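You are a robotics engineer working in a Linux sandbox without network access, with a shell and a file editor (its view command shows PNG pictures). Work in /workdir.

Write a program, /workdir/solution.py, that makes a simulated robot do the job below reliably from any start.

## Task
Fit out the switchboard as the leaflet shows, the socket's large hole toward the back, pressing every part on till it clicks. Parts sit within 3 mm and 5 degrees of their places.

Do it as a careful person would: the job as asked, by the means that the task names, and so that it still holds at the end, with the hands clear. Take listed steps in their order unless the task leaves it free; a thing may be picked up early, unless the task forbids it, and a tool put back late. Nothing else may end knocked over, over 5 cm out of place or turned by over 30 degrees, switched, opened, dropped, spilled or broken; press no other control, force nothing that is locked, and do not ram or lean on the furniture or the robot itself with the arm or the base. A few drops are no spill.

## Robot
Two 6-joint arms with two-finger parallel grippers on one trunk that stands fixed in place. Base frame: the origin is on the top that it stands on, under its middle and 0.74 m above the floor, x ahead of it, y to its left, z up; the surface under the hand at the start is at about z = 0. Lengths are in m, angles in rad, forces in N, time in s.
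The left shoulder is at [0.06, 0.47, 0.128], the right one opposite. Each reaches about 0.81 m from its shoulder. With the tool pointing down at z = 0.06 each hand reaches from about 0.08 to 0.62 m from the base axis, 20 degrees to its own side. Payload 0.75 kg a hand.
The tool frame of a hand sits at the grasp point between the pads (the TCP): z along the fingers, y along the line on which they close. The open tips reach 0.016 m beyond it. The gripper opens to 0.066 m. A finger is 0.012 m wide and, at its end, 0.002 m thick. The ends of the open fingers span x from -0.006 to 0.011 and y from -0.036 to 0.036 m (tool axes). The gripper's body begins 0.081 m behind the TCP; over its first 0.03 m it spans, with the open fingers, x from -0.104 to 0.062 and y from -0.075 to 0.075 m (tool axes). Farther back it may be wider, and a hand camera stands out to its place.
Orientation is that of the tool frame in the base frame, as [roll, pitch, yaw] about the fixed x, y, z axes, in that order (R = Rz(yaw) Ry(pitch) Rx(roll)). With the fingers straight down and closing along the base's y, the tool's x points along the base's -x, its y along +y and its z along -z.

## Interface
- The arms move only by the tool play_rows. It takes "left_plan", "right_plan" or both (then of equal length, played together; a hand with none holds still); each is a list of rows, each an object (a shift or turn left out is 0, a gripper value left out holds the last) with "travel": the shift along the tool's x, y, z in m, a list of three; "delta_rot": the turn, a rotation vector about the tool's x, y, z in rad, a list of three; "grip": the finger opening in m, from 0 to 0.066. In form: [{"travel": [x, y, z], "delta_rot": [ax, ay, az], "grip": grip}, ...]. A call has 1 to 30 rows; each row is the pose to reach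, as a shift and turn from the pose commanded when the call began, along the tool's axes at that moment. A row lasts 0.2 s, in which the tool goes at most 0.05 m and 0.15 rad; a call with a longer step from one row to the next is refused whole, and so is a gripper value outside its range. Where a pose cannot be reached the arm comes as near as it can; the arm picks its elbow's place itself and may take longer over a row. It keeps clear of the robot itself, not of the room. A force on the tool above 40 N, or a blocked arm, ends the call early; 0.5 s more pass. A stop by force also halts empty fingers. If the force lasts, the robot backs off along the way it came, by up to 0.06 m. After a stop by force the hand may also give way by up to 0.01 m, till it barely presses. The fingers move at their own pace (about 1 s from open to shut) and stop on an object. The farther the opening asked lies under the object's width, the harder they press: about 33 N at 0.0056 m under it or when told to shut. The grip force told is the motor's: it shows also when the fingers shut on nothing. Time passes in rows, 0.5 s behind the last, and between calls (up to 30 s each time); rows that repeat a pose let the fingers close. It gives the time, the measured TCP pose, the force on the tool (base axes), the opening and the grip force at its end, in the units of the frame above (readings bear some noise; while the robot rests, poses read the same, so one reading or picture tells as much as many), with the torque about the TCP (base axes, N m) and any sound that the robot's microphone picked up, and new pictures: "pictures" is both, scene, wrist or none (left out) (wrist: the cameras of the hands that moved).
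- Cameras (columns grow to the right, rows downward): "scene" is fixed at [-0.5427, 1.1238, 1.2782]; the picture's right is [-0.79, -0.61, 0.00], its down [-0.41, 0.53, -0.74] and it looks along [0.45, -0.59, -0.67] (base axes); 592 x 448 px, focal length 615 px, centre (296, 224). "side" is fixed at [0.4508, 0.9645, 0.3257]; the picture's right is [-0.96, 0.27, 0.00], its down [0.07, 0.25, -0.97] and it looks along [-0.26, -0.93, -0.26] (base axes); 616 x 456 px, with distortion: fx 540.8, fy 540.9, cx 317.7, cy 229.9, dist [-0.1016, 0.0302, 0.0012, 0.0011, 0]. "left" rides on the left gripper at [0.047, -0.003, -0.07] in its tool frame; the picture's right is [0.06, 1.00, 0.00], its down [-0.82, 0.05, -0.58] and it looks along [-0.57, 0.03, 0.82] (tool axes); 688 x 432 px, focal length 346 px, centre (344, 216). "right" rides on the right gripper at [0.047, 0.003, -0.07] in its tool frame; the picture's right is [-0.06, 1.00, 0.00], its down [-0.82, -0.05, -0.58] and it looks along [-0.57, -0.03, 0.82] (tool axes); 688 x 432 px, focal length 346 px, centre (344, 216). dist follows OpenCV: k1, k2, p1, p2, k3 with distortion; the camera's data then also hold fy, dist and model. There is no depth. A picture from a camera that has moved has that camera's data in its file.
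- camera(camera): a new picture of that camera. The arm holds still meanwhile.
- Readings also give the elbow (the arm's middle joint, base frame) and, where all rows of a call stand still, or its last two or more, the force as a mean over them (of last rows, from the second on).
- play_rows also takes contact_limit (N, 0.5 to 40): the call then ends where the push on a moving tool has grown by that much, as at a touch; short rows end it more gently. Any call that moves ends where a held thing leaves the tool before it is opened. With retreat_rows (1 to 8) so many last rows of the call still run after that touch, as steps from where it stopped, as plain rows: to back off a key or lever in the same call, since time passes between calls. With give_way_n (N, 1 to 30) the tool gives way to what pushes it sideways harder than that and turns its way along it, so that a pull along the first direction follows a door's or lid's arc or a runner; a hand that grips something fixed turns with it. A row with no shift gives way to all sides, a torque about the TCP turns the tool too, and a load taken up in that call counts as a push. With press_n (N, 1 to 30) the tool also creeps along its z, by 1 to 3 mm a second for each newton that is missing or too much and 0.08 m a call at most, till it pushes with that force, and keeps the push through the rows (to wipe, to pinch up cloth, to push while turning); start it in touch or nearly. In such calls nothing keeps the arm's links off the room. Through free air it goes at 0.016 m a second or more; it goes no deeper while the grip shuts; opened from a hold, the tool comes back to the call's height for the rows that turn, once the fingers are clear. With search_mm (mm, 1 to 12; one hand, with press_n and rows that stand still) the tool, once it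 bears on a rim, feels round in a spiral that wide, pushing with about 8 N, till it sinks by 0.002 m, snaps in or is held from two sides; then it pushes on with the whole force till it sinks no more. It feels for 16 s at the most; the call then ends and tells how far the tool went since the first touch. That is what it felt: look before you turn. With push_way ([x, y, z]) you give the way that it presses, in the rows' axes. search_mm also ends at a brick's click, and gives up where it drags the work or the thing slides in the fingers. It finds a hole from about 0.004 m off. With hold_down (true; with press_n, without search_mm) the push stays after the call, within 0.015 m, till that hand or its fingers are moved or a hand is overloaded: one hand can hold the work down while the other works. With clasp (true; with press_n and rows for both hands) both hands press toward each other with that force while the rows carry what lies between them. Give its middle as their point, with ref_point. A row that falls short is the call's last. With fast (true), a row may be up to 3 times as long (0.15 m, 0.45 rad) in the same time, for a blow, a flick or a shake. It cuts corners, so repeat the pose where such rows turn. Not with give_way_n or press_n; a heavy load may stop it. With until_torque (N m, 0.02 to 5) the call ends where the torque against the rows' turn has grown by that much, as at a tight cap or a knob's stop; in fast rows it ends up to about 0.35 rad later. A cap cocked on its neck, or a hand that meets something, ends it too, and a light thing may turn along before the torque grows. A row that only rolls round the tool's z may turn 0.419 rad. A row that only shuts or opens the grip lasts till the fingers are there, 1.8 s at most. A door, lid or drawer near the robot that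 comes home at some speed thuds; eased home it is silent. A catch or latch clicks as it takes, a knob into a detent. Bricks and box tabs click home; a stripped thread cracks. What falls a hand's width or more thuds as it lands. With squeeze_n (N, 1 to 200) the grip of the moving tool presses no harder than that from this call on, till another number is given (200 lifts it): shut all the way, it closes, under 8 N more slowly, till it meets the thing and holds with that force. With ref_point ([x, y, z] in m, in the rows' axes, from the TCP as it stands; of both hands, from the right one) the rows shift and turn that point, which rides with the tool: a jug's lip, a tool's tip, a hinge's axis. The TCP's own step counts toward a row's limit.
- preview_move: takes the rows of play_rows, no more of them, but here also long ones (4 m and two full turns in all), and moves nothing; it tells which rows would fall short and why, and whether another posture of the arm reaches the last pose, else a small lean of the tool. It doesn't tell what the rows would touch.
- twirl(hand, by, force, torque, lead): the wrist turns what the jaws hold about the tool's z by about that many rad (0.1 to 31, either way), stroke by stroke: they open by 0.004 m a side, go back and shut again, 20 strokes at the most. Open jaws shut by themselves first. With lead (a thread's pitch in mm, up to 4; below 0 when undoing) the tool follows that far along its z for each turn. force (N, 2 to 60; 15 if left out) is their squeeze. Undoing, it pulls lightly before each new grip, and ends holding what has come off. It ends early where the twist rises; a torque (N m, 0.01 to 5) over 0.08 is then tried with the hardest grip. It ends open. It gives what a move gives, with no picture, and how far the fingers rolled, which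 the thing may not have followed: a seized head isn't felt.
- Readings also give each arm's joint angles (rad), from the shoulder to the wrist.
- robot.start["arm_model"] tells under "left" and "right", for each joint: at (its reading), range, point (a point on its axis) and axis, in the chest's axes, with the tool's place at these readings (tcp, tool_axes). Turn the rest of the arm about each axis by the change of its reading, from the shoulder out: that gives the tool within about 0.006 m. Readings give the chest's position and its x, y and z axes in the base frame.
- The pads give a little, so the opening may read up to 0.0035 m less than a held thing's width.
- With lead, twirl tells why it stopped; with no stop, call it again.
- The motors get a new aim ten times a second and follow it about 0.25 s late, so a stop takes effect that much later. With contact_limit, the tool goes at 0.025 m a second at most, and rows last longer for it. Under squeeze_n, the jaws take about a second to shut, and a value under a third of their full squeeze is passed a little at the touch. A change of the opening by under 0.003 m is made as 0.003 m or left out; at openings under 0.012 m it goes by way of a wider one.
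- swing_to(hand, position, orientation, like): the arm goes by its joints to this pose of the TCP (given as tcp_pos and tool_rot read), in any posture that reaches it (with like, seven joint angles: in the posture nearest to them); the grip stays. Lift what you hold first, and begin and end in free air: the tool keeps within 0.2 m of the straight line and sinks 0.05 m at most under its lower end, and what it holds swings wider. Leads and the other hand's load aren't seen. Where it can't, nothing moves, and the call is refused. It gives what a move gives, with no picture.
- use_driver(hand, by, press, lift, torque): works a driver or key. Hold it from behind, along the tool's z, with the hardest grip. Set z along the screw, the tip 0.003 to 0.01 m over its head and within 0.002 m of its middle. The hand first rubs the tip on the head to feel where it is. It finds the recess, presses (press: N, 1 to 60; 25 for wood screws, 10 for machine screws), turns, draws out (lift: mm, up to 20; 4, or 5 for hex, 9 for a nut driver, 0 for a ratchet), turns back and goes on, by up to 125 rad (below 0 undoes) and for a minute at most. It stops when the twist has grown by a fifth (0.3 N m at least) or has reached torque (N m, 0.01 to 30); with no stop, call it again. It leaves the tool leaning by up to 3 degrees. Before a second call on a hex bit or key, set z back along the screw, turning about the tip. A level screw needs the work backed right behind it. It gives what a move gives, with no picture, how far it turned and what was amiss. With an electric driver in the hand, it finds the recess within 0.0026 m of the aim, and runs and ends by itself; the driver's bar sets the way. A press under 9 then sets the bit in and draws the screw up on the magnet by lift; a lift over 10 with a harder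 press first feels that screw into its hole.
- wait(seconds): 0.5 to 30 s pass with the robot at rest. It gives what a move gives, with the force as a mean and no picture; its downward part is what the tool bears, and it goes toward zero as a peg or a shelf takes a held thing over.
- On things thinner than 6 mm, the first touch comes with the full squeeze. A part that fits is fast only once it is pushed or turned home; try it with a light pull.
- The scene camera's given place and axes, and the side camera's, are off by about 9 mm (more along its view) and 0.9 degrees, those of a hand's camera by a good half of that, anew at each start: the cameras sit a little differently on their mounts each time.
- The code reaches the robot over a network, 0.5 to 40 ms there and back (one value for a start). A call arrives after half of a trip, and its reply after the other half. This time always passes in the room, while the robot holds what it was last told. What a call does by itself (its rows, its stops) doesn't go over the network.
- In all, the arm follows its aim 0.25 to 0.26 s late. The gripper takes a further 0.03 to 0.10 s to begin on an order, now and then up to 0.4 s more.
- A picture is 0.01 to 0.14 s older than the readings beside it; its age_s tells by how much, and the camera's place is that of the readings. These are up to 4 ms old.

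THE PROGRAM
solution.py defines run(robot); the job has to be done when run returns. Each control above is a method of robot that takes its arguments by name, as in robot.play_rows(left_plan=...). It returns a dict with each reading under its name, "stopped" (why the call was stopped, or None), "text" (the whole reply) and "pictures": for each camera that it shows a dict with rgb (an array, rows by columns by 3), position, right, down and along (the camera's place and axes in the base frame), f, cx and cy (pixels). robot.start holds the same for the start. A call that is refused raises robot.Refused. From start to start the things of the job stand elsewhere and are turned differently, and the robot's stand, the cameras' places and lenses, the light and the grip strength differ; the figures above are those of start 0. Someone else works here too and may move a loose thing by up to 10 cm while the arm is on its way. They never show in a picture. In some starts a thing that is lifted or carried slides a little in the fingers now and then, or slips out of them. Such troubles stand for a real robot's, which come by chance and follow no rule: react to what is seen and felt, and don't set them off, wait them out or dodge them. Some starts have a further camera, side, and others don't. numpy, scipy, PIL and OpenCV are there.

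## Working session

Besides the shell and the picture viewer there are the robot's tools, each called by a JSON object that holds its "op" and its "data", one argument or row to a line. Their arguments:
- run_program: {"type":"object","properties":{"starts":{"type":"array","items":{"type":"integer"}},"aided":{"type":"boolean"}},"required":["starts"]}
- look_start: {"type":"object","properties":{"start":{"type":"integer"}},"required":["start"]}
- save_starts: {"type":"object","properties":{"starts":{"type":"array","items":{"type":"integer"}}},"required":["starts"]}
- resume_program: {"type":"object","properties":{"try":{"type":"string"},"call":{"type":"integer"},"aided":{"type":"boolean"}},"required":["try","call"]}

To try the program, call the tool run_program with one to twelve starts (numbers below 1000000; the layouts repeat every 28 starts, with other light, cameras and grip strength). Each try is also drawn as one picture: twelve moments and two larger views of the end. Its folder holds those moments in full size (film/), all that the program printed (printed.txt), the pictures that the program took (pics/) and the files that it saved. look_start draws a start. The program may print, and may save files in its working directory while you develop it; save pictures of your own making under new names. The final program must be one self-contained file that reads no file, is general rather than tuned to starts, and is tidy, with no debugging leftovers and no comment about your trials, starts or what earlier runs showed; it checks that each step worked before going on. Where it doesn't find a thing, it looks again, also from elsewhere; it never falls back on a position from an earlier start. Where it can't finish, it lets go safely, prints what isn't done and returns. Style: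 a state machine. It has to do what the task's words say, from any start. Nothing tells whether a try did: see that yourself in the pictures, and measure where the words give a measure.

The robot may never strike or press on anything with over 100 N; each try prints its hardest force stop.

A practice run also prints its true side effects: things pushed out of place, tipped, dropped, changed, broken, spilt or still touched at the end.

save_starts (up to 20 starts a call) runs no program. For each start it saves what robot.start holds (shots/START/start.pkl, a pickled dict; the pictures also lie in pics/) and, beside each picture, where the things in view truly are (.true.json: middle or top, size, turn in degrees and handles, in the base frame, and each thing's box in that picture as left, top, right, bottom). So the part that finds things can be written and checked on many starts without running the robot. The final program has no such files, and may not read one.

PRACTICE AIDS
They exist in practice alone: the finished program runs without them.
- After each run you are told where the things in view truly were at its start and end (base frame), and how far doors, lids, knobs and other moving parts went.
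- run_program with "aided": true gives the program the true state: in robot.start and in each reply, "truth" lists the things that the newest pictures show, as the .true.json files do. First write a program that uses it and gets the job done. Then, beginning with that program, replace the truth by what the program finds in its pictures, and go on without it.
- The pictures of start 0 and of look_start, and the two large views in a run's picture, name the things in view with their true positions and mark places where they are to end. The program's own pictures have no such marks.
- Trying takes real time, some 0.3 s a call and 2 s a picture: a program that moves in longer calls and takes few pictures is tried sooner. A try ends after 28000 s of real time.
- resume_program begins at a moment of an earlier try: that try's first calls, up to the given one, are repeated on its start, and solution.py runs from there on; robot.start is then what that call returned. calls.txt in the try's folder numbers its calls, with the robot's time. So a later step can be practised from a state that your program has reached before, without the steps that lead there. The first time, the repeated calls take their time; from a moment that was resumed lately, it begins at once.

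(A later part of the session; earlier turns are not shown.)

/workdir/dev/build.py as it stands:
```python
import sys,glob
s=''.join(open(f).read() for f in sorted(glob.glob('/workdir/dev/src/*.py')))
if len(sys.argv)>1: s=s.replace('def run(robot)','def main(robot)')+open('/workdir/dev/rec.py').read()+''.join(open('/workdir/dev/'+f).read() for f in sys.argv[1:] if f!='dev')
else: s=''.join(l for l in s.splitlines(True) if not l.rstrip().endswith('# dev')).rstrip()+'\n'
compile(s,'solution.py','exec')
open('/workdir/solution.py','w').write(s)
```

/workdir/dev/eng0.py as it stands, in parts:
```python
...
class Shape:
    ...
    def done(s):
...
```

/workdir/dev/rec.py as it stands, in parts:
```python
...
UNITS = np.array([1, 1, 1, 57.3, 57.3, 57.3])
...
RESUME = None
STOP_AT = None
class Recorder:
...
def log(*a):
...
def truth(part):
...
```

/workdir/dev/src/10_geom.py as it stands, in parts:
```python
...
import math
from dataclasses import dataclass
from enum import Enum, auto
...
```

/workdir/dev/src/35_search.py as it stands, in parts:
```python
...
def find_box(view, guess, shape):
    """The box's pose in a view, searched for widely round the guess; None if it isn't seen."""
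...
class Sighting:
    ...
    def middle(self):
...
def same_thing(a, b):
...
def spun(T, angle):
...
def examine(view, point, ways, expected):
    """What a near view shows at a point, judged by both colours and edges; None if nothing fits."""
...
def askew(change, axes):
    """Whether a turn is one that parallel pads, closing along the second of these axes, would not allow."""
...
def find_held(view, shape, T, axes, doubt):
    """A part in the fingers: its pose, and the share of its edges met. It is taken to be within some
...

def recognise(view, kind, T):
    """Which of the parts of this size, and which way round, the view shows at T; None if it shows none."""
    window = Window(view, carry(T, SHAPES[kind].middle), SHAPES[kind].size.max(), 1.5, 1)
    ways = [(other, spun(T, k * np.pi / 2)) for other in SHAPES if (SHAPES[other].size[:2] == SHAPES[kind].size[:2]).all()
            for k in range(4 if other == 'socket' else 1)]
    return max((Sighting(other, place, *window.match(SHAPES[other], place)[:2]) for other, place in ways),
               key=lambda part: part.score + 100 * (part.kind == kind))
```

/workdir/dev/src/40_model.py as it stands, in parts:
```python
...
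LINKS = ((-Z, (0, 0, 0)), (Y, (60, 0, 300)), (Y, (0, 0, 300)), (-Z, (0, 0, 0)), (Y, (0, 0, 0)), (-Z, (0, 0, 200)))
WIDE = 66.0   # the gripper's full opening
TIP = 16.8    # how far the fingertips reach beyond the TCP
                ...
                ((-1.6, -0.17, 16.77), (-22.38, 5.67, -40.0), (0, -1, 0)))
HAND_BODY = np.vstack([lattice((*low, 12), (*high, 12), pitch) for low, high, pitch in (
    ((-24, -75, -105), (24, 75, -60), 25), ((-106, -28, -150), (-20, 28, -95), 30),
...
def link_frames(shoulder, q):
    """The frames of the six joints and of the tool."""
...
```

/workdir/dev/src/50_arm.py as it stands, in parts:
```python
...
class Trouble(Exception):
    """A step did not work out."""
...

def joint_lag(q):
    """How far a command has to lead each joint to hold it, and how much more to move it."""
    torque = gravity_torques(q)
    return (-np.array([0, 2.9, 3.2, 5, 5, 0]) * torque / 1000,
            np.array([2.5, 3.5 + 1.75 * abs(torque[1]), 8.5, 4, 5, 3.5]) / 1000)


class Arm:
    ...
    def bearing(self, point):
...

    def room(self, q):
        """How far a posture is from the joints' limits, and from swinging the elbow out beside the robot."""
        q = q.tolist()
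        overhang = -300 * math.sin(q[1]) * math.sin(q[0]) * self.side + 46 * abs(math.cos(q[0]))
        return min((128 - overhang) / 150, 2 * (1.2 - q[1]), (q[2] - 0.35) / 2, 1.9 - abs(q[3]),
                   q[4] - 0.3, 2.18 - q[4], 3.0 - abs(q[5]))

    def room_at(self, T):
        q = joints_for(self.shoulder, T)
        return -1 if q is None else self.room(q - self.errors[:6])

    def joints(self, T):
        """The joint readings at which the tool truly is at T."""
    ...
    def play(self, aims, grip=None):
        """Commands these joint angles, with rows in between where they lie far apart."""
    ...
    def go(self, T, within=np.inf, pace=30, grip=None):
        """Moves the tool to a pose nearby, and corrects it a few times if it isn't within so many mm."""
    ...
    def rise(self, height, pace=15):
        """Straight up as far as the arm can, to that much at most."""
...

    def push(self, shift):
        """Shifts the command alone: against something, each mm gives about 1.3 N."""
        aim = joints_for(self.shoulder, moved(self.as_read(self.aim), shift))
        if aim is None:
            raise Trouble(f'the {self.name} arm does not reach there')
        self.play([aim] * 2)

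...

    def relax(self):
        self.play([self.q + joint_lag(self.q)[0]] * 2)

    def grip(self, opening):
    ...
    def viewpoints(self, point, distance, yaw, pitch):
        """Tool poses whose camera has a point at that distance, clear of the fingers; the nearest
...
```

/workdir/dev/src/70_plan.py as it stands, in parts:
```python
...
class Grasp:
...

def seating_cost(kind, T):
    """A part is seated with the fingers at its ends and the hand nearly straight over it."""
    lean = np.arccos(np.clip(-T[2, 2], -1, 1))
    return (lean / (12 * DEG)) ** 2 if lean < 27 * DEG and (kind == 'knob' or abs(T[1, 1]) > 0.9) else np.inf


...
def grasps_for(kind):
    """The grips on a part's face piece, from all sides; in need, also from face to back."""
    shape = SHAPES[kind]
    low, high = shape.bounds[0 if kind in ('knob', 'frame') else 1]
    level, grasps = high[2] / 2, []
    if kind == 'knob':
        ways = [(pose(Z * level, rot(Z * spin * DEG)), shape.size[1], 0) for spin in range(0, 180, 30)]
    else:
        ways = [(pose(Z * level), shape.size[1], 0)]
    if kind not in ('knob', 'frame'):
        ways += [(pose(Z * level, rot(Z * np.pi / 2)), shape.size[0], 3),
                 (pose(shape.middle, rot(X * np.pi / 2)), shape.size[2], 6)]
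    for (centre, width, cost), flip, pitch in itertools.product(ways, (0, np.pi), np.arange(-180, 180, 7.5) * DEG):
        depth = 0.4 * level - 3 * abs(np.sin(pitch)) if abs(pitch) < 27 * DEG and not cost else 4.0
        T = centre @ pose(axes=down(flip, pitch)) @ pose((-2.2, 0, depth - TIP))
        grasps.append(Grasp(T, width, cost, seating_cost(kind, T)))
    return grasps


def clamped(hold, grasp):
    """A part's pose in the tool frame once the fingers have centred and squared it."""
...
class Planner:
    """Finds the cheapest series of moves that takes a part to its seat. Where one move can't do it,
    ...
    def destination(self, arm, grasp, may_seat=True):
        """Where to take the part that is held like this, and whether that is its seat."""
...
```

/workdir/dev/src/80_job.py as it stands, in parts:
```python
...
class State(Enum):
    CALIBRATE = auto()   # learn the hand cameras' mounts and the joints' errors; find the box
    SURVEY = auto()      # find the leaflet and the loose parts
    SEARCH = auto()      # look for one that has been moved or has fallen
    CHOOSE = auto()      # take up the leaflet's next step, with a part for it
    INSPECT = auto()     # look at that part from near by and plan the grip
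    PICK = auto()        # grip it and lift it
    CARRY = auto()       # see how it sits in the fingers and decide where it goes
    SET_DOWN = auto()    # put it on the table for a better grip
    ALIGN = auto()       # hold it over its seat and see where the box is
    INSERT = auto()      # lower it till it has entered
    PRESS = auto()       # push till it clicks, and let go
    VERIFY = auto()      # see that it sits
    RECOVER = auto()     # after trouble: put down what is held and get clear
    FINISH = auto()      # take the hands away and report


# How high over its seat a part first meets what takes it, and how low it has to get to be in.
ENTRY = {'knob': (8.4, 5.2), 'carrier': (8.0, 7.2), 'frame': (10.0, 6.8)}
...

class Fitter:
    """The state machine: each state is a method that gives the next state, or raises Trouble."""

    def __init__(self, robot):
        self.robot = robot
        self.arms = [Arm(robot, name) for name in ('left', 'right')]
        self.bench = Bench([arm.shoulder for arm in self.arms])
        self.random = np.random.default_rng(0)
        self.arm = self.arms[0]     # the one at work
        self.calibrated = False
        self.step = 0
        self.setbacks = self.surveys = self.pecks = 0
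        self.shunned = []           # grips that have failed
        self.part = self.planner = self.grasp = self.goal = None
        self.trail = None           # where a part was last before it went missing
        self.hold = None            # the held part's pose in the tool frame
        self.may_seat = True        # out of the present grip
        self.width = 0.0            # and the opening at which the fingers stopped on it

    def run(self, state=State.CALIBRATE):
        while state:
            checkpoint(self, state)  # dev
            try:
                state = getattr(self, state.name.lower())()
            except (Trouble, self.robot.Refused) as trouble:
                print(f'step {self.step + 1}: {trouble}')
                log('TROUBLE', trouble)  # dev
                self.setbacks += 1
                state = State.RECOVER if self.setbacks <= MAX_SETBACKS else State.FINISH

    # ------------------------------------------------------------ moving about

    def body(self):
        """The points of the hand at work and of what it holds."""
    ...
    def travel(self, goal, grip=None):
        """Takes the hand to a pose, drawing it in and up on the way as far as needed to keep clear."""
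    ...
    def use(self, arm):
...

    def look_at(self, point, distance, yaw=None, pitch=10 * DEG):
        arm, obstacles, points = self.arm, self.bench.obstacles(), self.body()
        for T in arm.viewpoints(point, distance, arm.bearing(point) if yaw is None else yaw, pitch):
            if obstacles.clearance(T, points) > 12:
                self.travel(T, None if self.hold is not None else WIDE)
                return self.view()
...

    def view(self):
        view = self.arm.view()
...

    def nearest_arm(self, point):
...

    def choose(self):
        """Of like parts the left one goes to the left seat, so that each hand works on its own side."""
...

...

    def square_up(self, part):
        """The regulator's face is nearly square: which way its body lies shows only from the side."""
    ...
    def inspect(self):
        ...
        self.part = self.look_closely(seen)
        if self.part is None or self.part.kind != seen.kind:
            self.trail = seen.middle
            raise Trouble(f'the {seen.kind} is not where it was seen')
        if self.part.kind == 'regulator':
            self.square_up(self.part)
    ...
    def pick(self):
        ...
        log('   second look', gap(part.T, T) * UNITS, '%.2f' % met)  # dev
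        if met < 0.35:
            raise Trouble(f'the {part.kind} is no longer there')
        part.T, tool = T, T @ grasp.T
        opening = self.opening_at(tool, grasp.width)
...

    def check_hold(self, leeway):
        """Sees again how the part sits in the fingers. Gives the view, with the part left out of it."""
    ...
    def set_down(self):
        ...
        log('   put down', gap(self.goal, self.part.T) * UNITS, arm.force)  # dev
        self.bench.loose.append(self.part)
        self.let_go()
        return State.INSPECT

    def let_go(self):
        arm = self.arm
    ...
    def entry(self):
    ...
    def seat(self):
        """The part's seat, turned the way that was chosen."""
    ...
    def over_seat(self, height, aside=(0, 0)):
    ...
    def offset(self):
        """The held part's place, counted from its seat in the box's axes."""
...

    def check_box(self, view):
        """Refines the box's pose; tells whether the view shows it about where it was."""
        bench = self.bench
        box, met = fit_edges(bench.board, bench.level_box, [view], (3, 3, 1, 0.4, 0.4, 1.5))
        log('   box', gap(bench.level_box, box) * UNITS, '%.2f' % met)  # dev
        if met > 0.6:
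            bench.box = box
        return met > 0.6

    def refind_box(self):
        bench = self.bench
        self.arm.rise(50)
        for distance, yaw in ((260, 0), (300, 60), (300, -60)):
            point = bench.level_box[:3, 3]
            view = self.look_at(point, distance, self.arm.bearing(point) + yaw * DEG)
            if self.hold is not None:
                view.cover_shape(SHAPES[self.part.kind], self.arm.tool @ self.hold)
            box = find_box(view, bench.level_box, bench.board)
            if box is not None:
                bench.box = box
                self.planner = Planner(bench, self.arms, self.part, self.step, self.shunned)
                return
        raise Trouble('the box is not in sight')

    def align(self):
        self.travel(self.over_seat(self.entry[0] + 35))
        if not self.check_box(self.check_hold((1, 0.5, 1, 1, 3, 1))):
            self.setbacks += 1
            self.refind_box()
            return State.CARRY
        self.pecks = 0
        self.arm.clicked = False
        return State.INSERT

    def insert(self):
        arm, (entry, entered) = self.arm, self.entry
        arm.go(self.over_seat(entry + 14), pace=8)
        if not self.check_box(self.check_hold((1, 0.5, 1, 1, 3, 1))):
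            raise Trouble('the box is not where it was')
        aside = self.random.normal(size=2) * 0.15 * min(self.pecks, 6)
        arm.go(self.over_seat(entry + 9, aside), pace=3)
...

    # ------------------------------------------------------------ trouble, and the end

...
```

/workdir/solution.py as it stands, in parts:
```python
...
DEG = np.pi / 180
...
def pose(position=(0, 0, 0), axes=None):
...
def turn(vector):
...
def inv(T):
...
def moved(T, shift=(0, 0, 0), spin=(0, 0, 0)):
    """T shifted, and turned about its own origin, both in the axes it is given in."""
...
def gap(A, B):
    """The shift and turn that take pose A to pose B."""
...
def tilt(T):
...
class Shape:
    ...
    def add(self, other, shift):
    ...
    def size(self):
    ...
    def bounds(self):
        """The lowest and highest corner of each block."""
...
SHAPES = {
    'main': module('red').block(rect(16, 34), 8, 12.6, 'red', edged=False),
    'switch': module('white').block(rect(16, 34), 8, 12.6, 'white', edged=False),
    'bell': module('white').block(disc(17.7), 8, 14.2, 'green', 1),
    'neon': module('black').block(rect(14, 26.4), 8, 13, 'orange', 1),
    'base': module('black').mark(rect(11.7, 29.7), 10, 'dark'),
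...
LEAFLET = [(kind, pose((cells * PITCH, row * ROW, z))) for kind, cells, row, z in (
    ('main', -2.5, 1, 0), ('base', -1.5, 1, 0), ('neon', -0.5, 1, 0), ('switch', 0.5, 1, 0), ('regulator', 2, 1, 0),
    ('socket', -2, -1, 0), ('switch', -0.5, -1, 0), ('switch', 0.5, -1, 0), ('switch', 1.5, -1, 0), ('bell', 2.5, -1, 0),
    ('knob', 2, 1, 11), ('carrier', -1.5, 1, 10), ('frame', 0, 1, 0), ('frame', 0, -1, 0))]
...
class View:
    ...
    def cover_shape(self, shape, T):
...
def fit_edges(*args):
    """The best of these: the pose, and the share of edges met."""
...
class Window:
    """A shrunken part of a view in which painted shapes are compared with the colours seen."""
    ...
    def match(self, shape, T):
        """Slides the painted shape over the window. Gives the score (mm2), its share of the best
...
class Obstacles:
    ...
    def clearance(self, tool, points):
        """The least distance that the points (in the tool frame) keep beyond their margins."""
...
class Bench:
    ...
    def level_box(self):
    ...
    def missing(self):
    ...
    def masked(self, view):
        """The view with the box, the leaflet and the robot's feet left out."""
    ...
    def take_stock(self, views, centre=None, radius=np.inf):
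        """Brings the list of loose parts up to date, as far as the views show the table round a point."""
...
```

```bash
cd /workdir/dev; cp -r src /workdir/dev/src_ctx4; python3 - <<'E'
def sub(f,a,b,n=1):
    s=open('src/'+f).read();assert s.count(a)>=1,(f,a);open('src/'+f,'w').write(s.replace(a,b) if n==0 else s.replace(a,b,n))
def between(f,a,b,new):
    s=open('src/'+f).read();i=s.index(a);j=s.index(b,i);open('src/'+f,'w').write(s[:i]+new+s[j:])

# ---- arm
sub('50_arm.py','''def joint_lag(q):''','''GIVE = np.array([3, 2.9, 3.2, 9, 9, 70]) / 1000   # how far each joint yields to 1 N m


def joint_lag(q):''')
between('50_arm.py','    def room(self, q):','    def room_at','''    def room(self, q):
        """How far a posture is from the joints' limits, from swinging the elbow out beside the robot,
        and from folding the gripper's motor against the upper arm."""
        q, fold = q.tolist(), 1
        overhang = -300 * math.sin(q[1]) * math.sin(q[0]) * self.side + 46 * abs(math.cos(q[0]))
        if q[2] > 2.1 and abs(q[5]) > 1.2:
            frames = link_frames(self.shoulder, q)
            fold = (np.hypot(*carry(inv(frames[1]) @ frames[-1], GRIP_MOTOR)[:2]) - 172) / 300
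        return min((128 - overhang) / 150, fold, 2 * (1.2 - q[1]), (q[2] - 0.35) / 2, 1.9 - abs(q[3]),
                   q[4] - 0.3, 2.18 - q[4], 3.0 - abs(q[5]))

''')
sub('40_model.py','''HAND_BODY =''','''GRIP_MOTOR = np.array([-106.0, 0, -122])   # its far end, in the tool frame
HAND_BODY =''')
between('50_arm.py','    def push(self, shift):','    def relax','''    def bear_down(self, T, force):
        """Leads the tool down to T, and loads the joints so that it pushes straight down with so many N."""
        q = self.joints(T)
        *frames, tool = link_frames(self.shoulder, q)
        torque = np.array([np.cross(tool[:3, 3] - frame[:3, 3], -Z * force / 1000) @ frame[:3, :3] @ axis
                           for frame, (axis, _) in zip(frames, LINKS)])
        hold, slip = joint_lag(q)
        way = np.clip((self.joints(moved(T, -Z)) - q) / 0.0006, -1, 1)
        self.play([q + hold + way * slip + GIVE * torque] * 2)

''')

# ---- job
f='80_job.py'
sub(f,'''    VERIFY = auto()      # see that it sits
''','''    TAMP = auto()        # if it is in but hasn't clicked: push on it with the fingertips
    VERIFY = auto()      # see that it sits
''')
between(f,'# How high over its seat','class Fitter','''# Heights of a part over its seat: where it meets what takes it, where it seems to have entered, where it surely has.
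ENTRY = {'knob': (8.4, 5.5, 3), 'carrier': (8, 7.2, 6.5), 'frame': (10, 6.8, 3)}
MODULE_ENTRY = (15, 12, 6.5)
LOOK_ALIKES = ({'switch', 'bell'}, {'base', 'neon'})   # when they lie with the face turned away
MAX_PUSH = 31         # N
MAX_SETBACKS = 18     # for one step


''')
sub(f,'''                self.setbacks += 1
                state = State.RECOVER if self.setbacks <= MAX_SETBACKS else State.FINISH
''','''                self.setbacks += 1
                state = State.RECOVER
            if state and self.setbacks > MAX_SETBACKS:
                state = State.FINISH
''')
sub(f,'''        self.setbacks = self.surveys = self.pecks = 0
''','''        self.setbacks = self.surveys = self.pecks = self.tamps = 0
''')
sub(f,'''        self.may_seat = True        # out of the present grip
        self.width = 0.0            # and the opening at which the fingers stopped on it
''','''        self.width = 0.0            # and the opening at which the fingers stopped on it
        self.may_seat = True        # out of the present grip
        self.tamping = None         # the tool's pose with the fingertips on the seated part
''')
between(f,'    def look_at(self','    def view(self)','''    def look_at(self, point, distance, yaw, pitch=10 * DEG):
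        """A view of a point; after setbacks, from a little elsewhere each time."""
        arm, obstacles, points = self.arm, self.bench.obstacles(), self.body()
        change = self.random.normal(size=2) * np.clip(self.setbacks - 2, 0, 3) * (8 * DEG, 3 * DEG)
        for T in arm.viewpoints(point, distance, yaw + change[0], pitch + change[1]):
            if obstacles.clearance(T, points) > 12:
                self.travel(T, None if self.hold is not None else WIDE)
                return self.view()
        raise Trouble(f'the {arm.name} camera cannot be brought there')

''')
between(f,'    def choose(self):','    def square_up','''    def may_be_next(self, part):
        kinds = {part.kind, LEAFLET[self.step][0]}
        return len(kinds) == 1 or kinds in LOOK_ALIKES and tilt(part.T) > 45 * DEG

    def choose(self):
        """Of like parts the left one goes to the left seat, so that each hand works on its own side."""
        bench = self.bench
        if not bench.missing:
            return State.FINISH
        self.step = len(bench.done)
        kind = LEAFLET[self.step][0]
        seats = sorted((step for step in range(self.step, len(LEAFLET)) if LEAFLET[step][0] == kind),
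                       key=lambda step: tuple(LEAFLET[step][1][:2, 3]))
        parts = sorted((part for part in bench.loose if part.kind == kind), key=lambda part: -part.share - part.met)
        if parts:
            parts = sorted(parts[:len(seats)], key=lambda part: -part.middle[1])
            self.part = parts[(min(seats.index(self.step), len(parts) - 1) + self.setbacks // 6) % len(parts)]
            return State.INSPECT
        surplus = [part for part in bench.loose
                   if sum(other.kind == part.kind for other in bench.loose) > bench.missing.count(part.kind)]
        for part in sorted(surplus, key=lambda part: (not self.may_be_next(part), -part.score)):
            if self.may_be_next(part) or not part.met:
                self.part = part
                return State.INSPECT
        print(f'step {self.step + 1}: no {kind} is in sight')
        if self.setbacks >= 4:
            bench.fallen.add(kind)
        self.setbacks += 4
        return State.SURVEY

    def look_closely(self, seen):
        """Gives what a near view shows where this part was seen; None if there is nothing."""
        bench, point = self.bench, seen.middle
        self.use(self.nearest_arm(point))
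        view = bench.masked(self.look_at(point, 200 if seen.kind == 'frame' else 160, self.arm.bearing(point)))
        bench.loose.remove(seen)
        ways = [way for way in bench.ways if (way[0] == 'frame') == (seen.kind == 'frame')]
        part = examine(view, point * (1, 1, 0) + Z * 3, ways, seen.kind)
        if part is None:
            return None
        log('   close', part.kind, part.middle, 'tilt %.0f share %.2f met %.2f' % (tilt(part.T) / DEG, part.share, part.met), truth(part))  # dev
        view.cover_shape(SHAPES[part.kind], part.T)
        bench.take_stock([view], part.middle, 100)
        bench.loose = [other for other in bench.loose if not same_thing(part, other)] + [part]
        return part

''')
sub(f,'''        if self.part is None or self.part.kind != seen.kind:
            self.trail = seen.middle
            raise Trouble(f'the {seen.kind} is not where it was seen')
''','''        if self.part is None:
            self.trail = seen.middle if self.may_be_next(seen) else None
            raise Trouble(f'the {seen.kind} is not where it was seen')
        if not self.may_be_next(self.part):
            raise Trouble(f'from near by, that is the {self.part.kind}')
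''')
sub(f,'''        if met < 0.35:
            raise Trouble(f'the {part.kind} is no longer there')
''','''        if met < max(0.6 - 0.02 * self.setbacks, 0.4):
            raise Trouble(f'the {part.kind} does not lie as it seemed to')
''')
between(f,'    def check_hold(self','    def let_go','''    def check_grip(self):
        if self.arm.opening < self.width - 5:
            raise Trouble(f'the {self.part.kind} has left the fingers')

    def check_hold(self, doubt=1.5):
        """Sees again how the part sits in the fingers. Gives the view and the part's pose."""
        self.check_grip()
        view, tool = self.view(), self.arm.tool
        view.screens = [(self.bench.board, self.bench.box)]
        T, met = find_held(view, SHAPES[self.part.kind], tool @ self.hold, tool[:3, :3], doubt)
        view.screens = []
        log('   hold', gap(self.hold, inv(tool) @ T) * UNITS, '%.2f' % met, truth(Sighting(self.part.kind, T, 0, 0)))  # dev
        if met < 0.5 or askew(gap(tool @ self.hold, T), tool[:3, :3]):
            self.may_seat = False
        self.hold = clamped(inv(tool) @ T, self.grasp) if self.may_seat else inv(tool) @ T
        return view

    def carry(self):
        part, view = self.part, self.check_hold(4)
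        if self.may_seat and tilt(self.arm.tool @ self.hold @ turn(X * np.pi)) < np.pi and abs(self.hold[2, 2]) > 0.8:
            T = self.arm.tool @ self.hold
            part.kind, rightly = recognise(view, part.kind, T)
            self.may_seat = rightly and part.kind == LEAFLET[self.step][0]
        T = inv(self.hold)
        grasp = Grasp(T, self.grasp.width, 0, seating_cost(part.kind, T))
        self.goal, is_seat = self.planner.destination(self.arm, grasp, self.may_seat)
        return State.ALIGN if is_seat else State.SET_DOWN

    def set_down(self):
        arm = self.arm
        self.setbacks += 1
        self.travel(moved(self.goal @ inv(self.hold), Z * 45))
        self.check_hold()
        tool = self.goal @ inv(self.hold)
        arm.go(moved(tool, Z * 8))
        arm.go(moved(tool, -Z * 2), pace=3)
        self.check_grip()
        self.part.T, self.part.met = arm.tool @ self.hold, 0.0
        log('   put down', gap(self.goal, self.part.T) * UNITS, arm.force)  # dev
        self.bench.loose.append(self.part)
        self.let_go()
        return State.INSPECT

''')
sub(f,'''        if self.may_seat and tilt(self.arm.tool @ self.hold @ turn(X * np.pi)) < np.pi and abs(self.hold[2, 2]) > 0.8:
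            T = self.arm.tool @ self.hold
            part.kind, rightly = recognise(view, part.kind, T)
            self.may_seat = rightly and part.kind == LEAFLET[self.step][0]
''','''        if self.may_seat and self.hold[2, 2] < -0.8:
            part.kind, turned = recognise(view, part.kind, self.arm.tool @ self.hold)
            self.may_seat = part.kind == LEAFLET[self.step][0] and not turned
            if not self.may_seat: log('   RECOGNISED', part.kind, turned)  # dev
''')
sub(f,'Gives the view and the part\'s pose.','Gives the view.')
between('35_search.py','def recognise','key=lambda part: part.score + 100','''def recognise(view, kind, T):
    """Which of the parts of this size the view shows at T, and whether it is turned against T."""
    window = Window(view, carry(T, SHAPES[kind].middle), SHAPES[kind].size.max(), 1.5, 1)
    ways = [(other, quarters) for other in SHAPES if (SHAPES[other].size[:2] == SHAPES[kind].size[:2]).all()
            for quarters in range(4 if other == 'socket' else 1)]
    return max(ways, key=lambda way: window.match(SHAPES[way[0]], spun(T, way[1] * np.pi / 2))[0] + 50 * (way == (kind, 0)))
@@''')
s=open('src/35_search.py').read();open('src/35_search.py','w').write(s[:s.index('@@')])
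between(f,'    def check_box(self','    # ------------------------------------------------------------ trouble','''    def check_box(self, view):
        """Refines the box's pose; tells whether the view shows it about where it was."""
        bench = self.bench
        if self.hold is not None:
            view.cover_shape(SHAPES[self.part.kind], self.arm.tool @ self.hold)
        box, met = fit_edges(bench.board, bench.level_box, [view], (3, 3, 1, 0.4, 0.4, 1.5))
        log('   box', gap(bench.level_box, box) * UNITS, '%.2f' % met)  # dev
        if met > 0.6:
            bench.box = box
        return met > 0.6

    def refind_box(self):
        """Looks for the box from higher up; gives the view that shows it."""
        bench = self.bench
        self.setbacks += 1
        self.arm.rise(50)
        for distance, yaw in ((260, 0), (300, 60), (300, -60)):
            point = bench.level_box[:3, 3]
            view = self.look_at(point, distance, self.arm.bearing(point) + yaw * DEG)
            if self.hold is not None:
                view.cover_shape(SHAPES[self.part.kind], self.arm.tool @ self.hold)
            box = find_box(view, bench.level_box, bench.board)
            if box is not None:
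                bench.box = box
                self.planner = Planner(bench, self.arms, self.part, self.step, self.shunned)
                return view
        raise Trouble('the box is not in sight')

    def sight_seat(self):
        """Looks at the held part and the box; tells whether the seating can go on."""
        if not self.check_box(self.check_hold()):
            self.refind_box()
            return False
        return self.may_seat and np.isfinite(seating_cost(self.part.kind, inv(self.hold), 6 * DEG))

    def align(self):
        self.travel(self.over_seat(self.entry[0] + 35))
        self.pecks = self.tamps = 0
        self.arm.clicked = False
        return State.INSERT if self.sight_seat() else State.CARRY

    def insert(self):
        """One try, each a little farther aside; the joints stick, so that no two end alike."""
        arm, (meets, entered, _) = self.arm, self.entry
        self.pecks += 1
        if self.pecks > 10:
            raise Trouble(f'the {self.part.kind} does not enter')
        arm.go(self.over_seat(meets + 14), pace=8)
        if not self.sight_seat():
            arm.rise(20)
            return State.CARRY
        aside = self.random.normal(size=2) * 0.15 * min(self.pecks - 1, 6)
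        arm.go(self.over_seat(meets + 9, aside), pace=3)
        arm.go(self.over_seat(meets + 4, aside), pace=3)
        before = gap(self.seat, arm.tool @ self.hold) * UNITS  # dev
        arm.go(self.over_seat(meets - 5, aside), pace=2)
        log('   peck', aside, self.offset, 'from', before, arm.force)  # dev
        if self.offset[2] < entered:
            return State.PRESS
        arm.go(moved(arm.tool, Z * 8), pace=4)
        return State.INSERT

    def push_home(self, home):
        """Pushes the tool down toward a pose, harder whenever it doesn't get on, till the part clicks.
        A part that stays high is not forced."""
        arm, force = self.arm, 0
        while not arm.clicked and force < MAX_PUSH and arm.force[2] < MAX_PUSH:
            height = arm.tool[2, 3] - home[2, 3]
            if force > 8 and height > self.entry[2]:
                break
            arm.bear_down(pose((*arm.tool[:2, 3], home[2, 3] + max(height - 4, 0)), home[:3, :3]), force)
            log('   push', force, gap(home, arm.tool) * UNITS, arm.force)  # dev
            if arm.tool[2, 3] - home[2, 3] > height - 1.5:
                force += 4
        arm.relax()

    def press(self):
        arm = self.arm
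        self.push_home(self.over_seat(0))
        if not arm.clicked:
            self.check_box(self.check_hold())
            log('   unclicked', gap(self.seat, arm.tool @ self.hold) * UNITS)  # dev
            if self.offset[2] > self.entry[2] or tilt(arm.tool @ self.hold) > 8 * DEG:
                arm.go(moved(arm.tool, Z * 12), pace=3)
                return State.INSERT
        top = face_piece(self.part.kind)[1][2]
        self.tamping = moved(self.over_seat(0), Z * (top - carry(inv(self.hold), Z * TIP)[2]))
        self.let_go()
        return State.VERIFY if arm.clicked else State.TAMP

    def tamp(self):
        arm = self.arm
        self.tamps += 1
        arm.go(moved(self.tamping, Z * 18), grip=self.width - 5)
        arm.go(moved(self.tamping, Z * 10), within=1.5, pace=3)
        arm.go(moved(self.tamping, Z * 2), pace=2)
        self.push_home(self.tamping)
        arm.rise(50)
        return State.VERIFY

    def verify(self):
        bench, kind = self.bench, self.part.kind
        self.arm.grip(WIDE)
        view, others = self.view(), bench.board
        bench.done.append(self.step)
        if not self.check_box(view):
            view = self.refind_box()
        view.screens = [(others, bench.box)]
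        T, met = fit_edges(SHAPES[kind], self.seat, [view], (1, 1, 3, 1, 1, 1))
        log('   seated', gap(self.seat, T) * UNITS, '%.2f' % met, truth(Sighting(kind, self.seat, 0, 0)))  # dev
        if met < 0.4 or not self.arm.clicked and self.tamps < 3:
            bench.done.pop()
            if met < 0.4:
                self.trail = self.seat[:3, 3]
                bench.fallen.add(kind)
                raise Trouble(f'the {kind} is not in its seat')
            return State.TAMP
        if not self.arm.clicked:
            print(f'step {self.step + 1}: the {kind} is in its seat, but was not heard to click')
        self.part, self.setbacks, self.shunned = None, 0, []
        return State.CHOOSE

''')
sub(f,'''        arm = self.arm
        arm.relax()
        self.hold = None''','''        arm = self.arm
        self.hold = None''')
sub(f,'''        self.bench.loose.append(self.part)
        self.let_go()''','''        self.bench.loose.append(self.part)
        arm.relax()
        self.let_go()''')
sub('70_plan.py','''def seating_cost(kind, T):''','''def face_piece(kind):
    """The lowest and highest corner of the piece that a part is held by."""
    return SHAPES[kind].bounds[0 if kind in ('knob', 'frame') else 1]


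def seating_cost(kind, T, grace=0.0):''')
sub('70_plan.py','if lean < 27 * DEG and (kind','if lean < 27 * DEG + grace and (kind')
sub('70_plan.py','''    low, high = shape.bounds[0 if kind in ('knob', 'frame') else 1]
    level, grasps = high[2] / 2, []''','''    level, grasps = face_piece(kind)[1][2] / 2, []''')
E
sed -i 's/^STOP_AT = None/STOP_AT = lambda f, s: time.time() - T0 > 1900/' rec.py
python3 build.py dev; python3 -m pyflakes ../solution.py 2>&1 | head; grep -n "look_at(" src/80_job.py
```

```text
python3.13: No module named pyflakes
101:    def look_at(self, point, distance, yaw, pitch=10 * DEG):
138:                box = find_box(self.look_at(bench.box[:3, 3], distance, yaw * DEG * arm.side, pitch * DEG),
164:                views.append(self.look_at(point, 260, arm.bearing(point) * 0.5 + shift[2] * 50 * DEG, 18 * DEG))
177:        views = [self.look_at(point, 240, self.arm.bearing(point) + yaw * DEG, 15 * DEG) for yaw in (0, 100, -100)]
216:        view = bench.masked(self.look_at(point, 200 if seen.kind == 'frame' else 160, self.arm.bearing(point)))
233:            view = self.look_at(part.middle, 150, heading(part.T) + side + (yaw == 0) * np.pi / 4, -25 * DEG)
386:            view = self.look_at(point, distance, self.arm.bearing(point) + yaw * DEG)
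```

```bash
cd /workdir/dev; python3 - <<'E'
exec(open('/dev/stdin').read()) if 0 else None
def sub(f,a,b):
    s=open('src/'+f).read();assert s.count(a)>=1,(f,a);open('src/'+f,'w').write(s.replace(a,b,1))
sub('80_job.py','''        self.push_home(self.over_seat(0))
''','''        with suppress(Trouble):   # a stop by force: the look that follows tells what to do
            self.push_home(self.over_seat(0))
''')
sub('10_geom.py','from dataclasses','from contextlib import suppress\nfrom dataclasses')
E
cat > ed.py <<'E'
def sub(f,a,b):
    f='/workdir/dev/src/'+f;s=open(f).read();assert s.count(a)==1,(f,a,s.count(a));open(f,'w').write(s.replace(a,b,1))
def between(f,a,b,new):
    f='/workdir/dev/src/'+f;s=open(f).read();i=s.index(a);j=s.index(b,i) if b else len(s);open(f,'w').write(s[:i]+new+s[j:])
J='80_job.py'
E
cat > lint.py <<'E'
import ast,builtins,sys
s=open('/workdir/solution.py').read();t=ast.parse(s);defd=set(dir(builtins));attrs=set()
for n in ast.walk(t):
    if isinstance(n,(ast.FunctionDef,ast.ClassDef)): defd.add(n.name);attrs.add(n.name)
    if isinstance(n,ast.arg): defd.add(n.arg)
    if isinstance(n,ast.Name) and isinstance(n.ctx,ast.Store): defd.add(n.id);attrs.add(n.id)
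    if isinstance(n,ast.alias): defd.add((n.asname or n.name).split('.')[0])
    if isinstance(n,ast.ExceptHandler): defd.add(n.name)
    if isinstance(n,ast.Attribute) and isinstance(n.ctx,ast.Store): attrs.add(n.attr)
used={n.id for n in ast.walk(t) if isinstance(n,ast.Name) and isinstance(n.ctx,ast.Load)}|{n.attr for n in ast.walk(t) if isinstance(n,ast.Attribute) and isinstance(n.ctx,ast.Load)}
for n in ast.walk(t):
    if isinstance(n,ast.Name) and n.id not in defd: print('undefined',n.id,n.lineno)
    if isinstance(n,ast.Attribute) and isinstance(n.value,(ast.Name,ast.Attribute)) and getattr(n.value,'id',getattr(n.value,'attr',0)) in('self','arm','bench','view','part','State') and n.attr not in attrs: print('no attr',n.attr,n.lineno)
if len(sys.argv)>1: print('unused',sorted(a for a in attrs if a not in used))
E
python3 build.py dev; python3 lint.py
```

```text
(no output)
```

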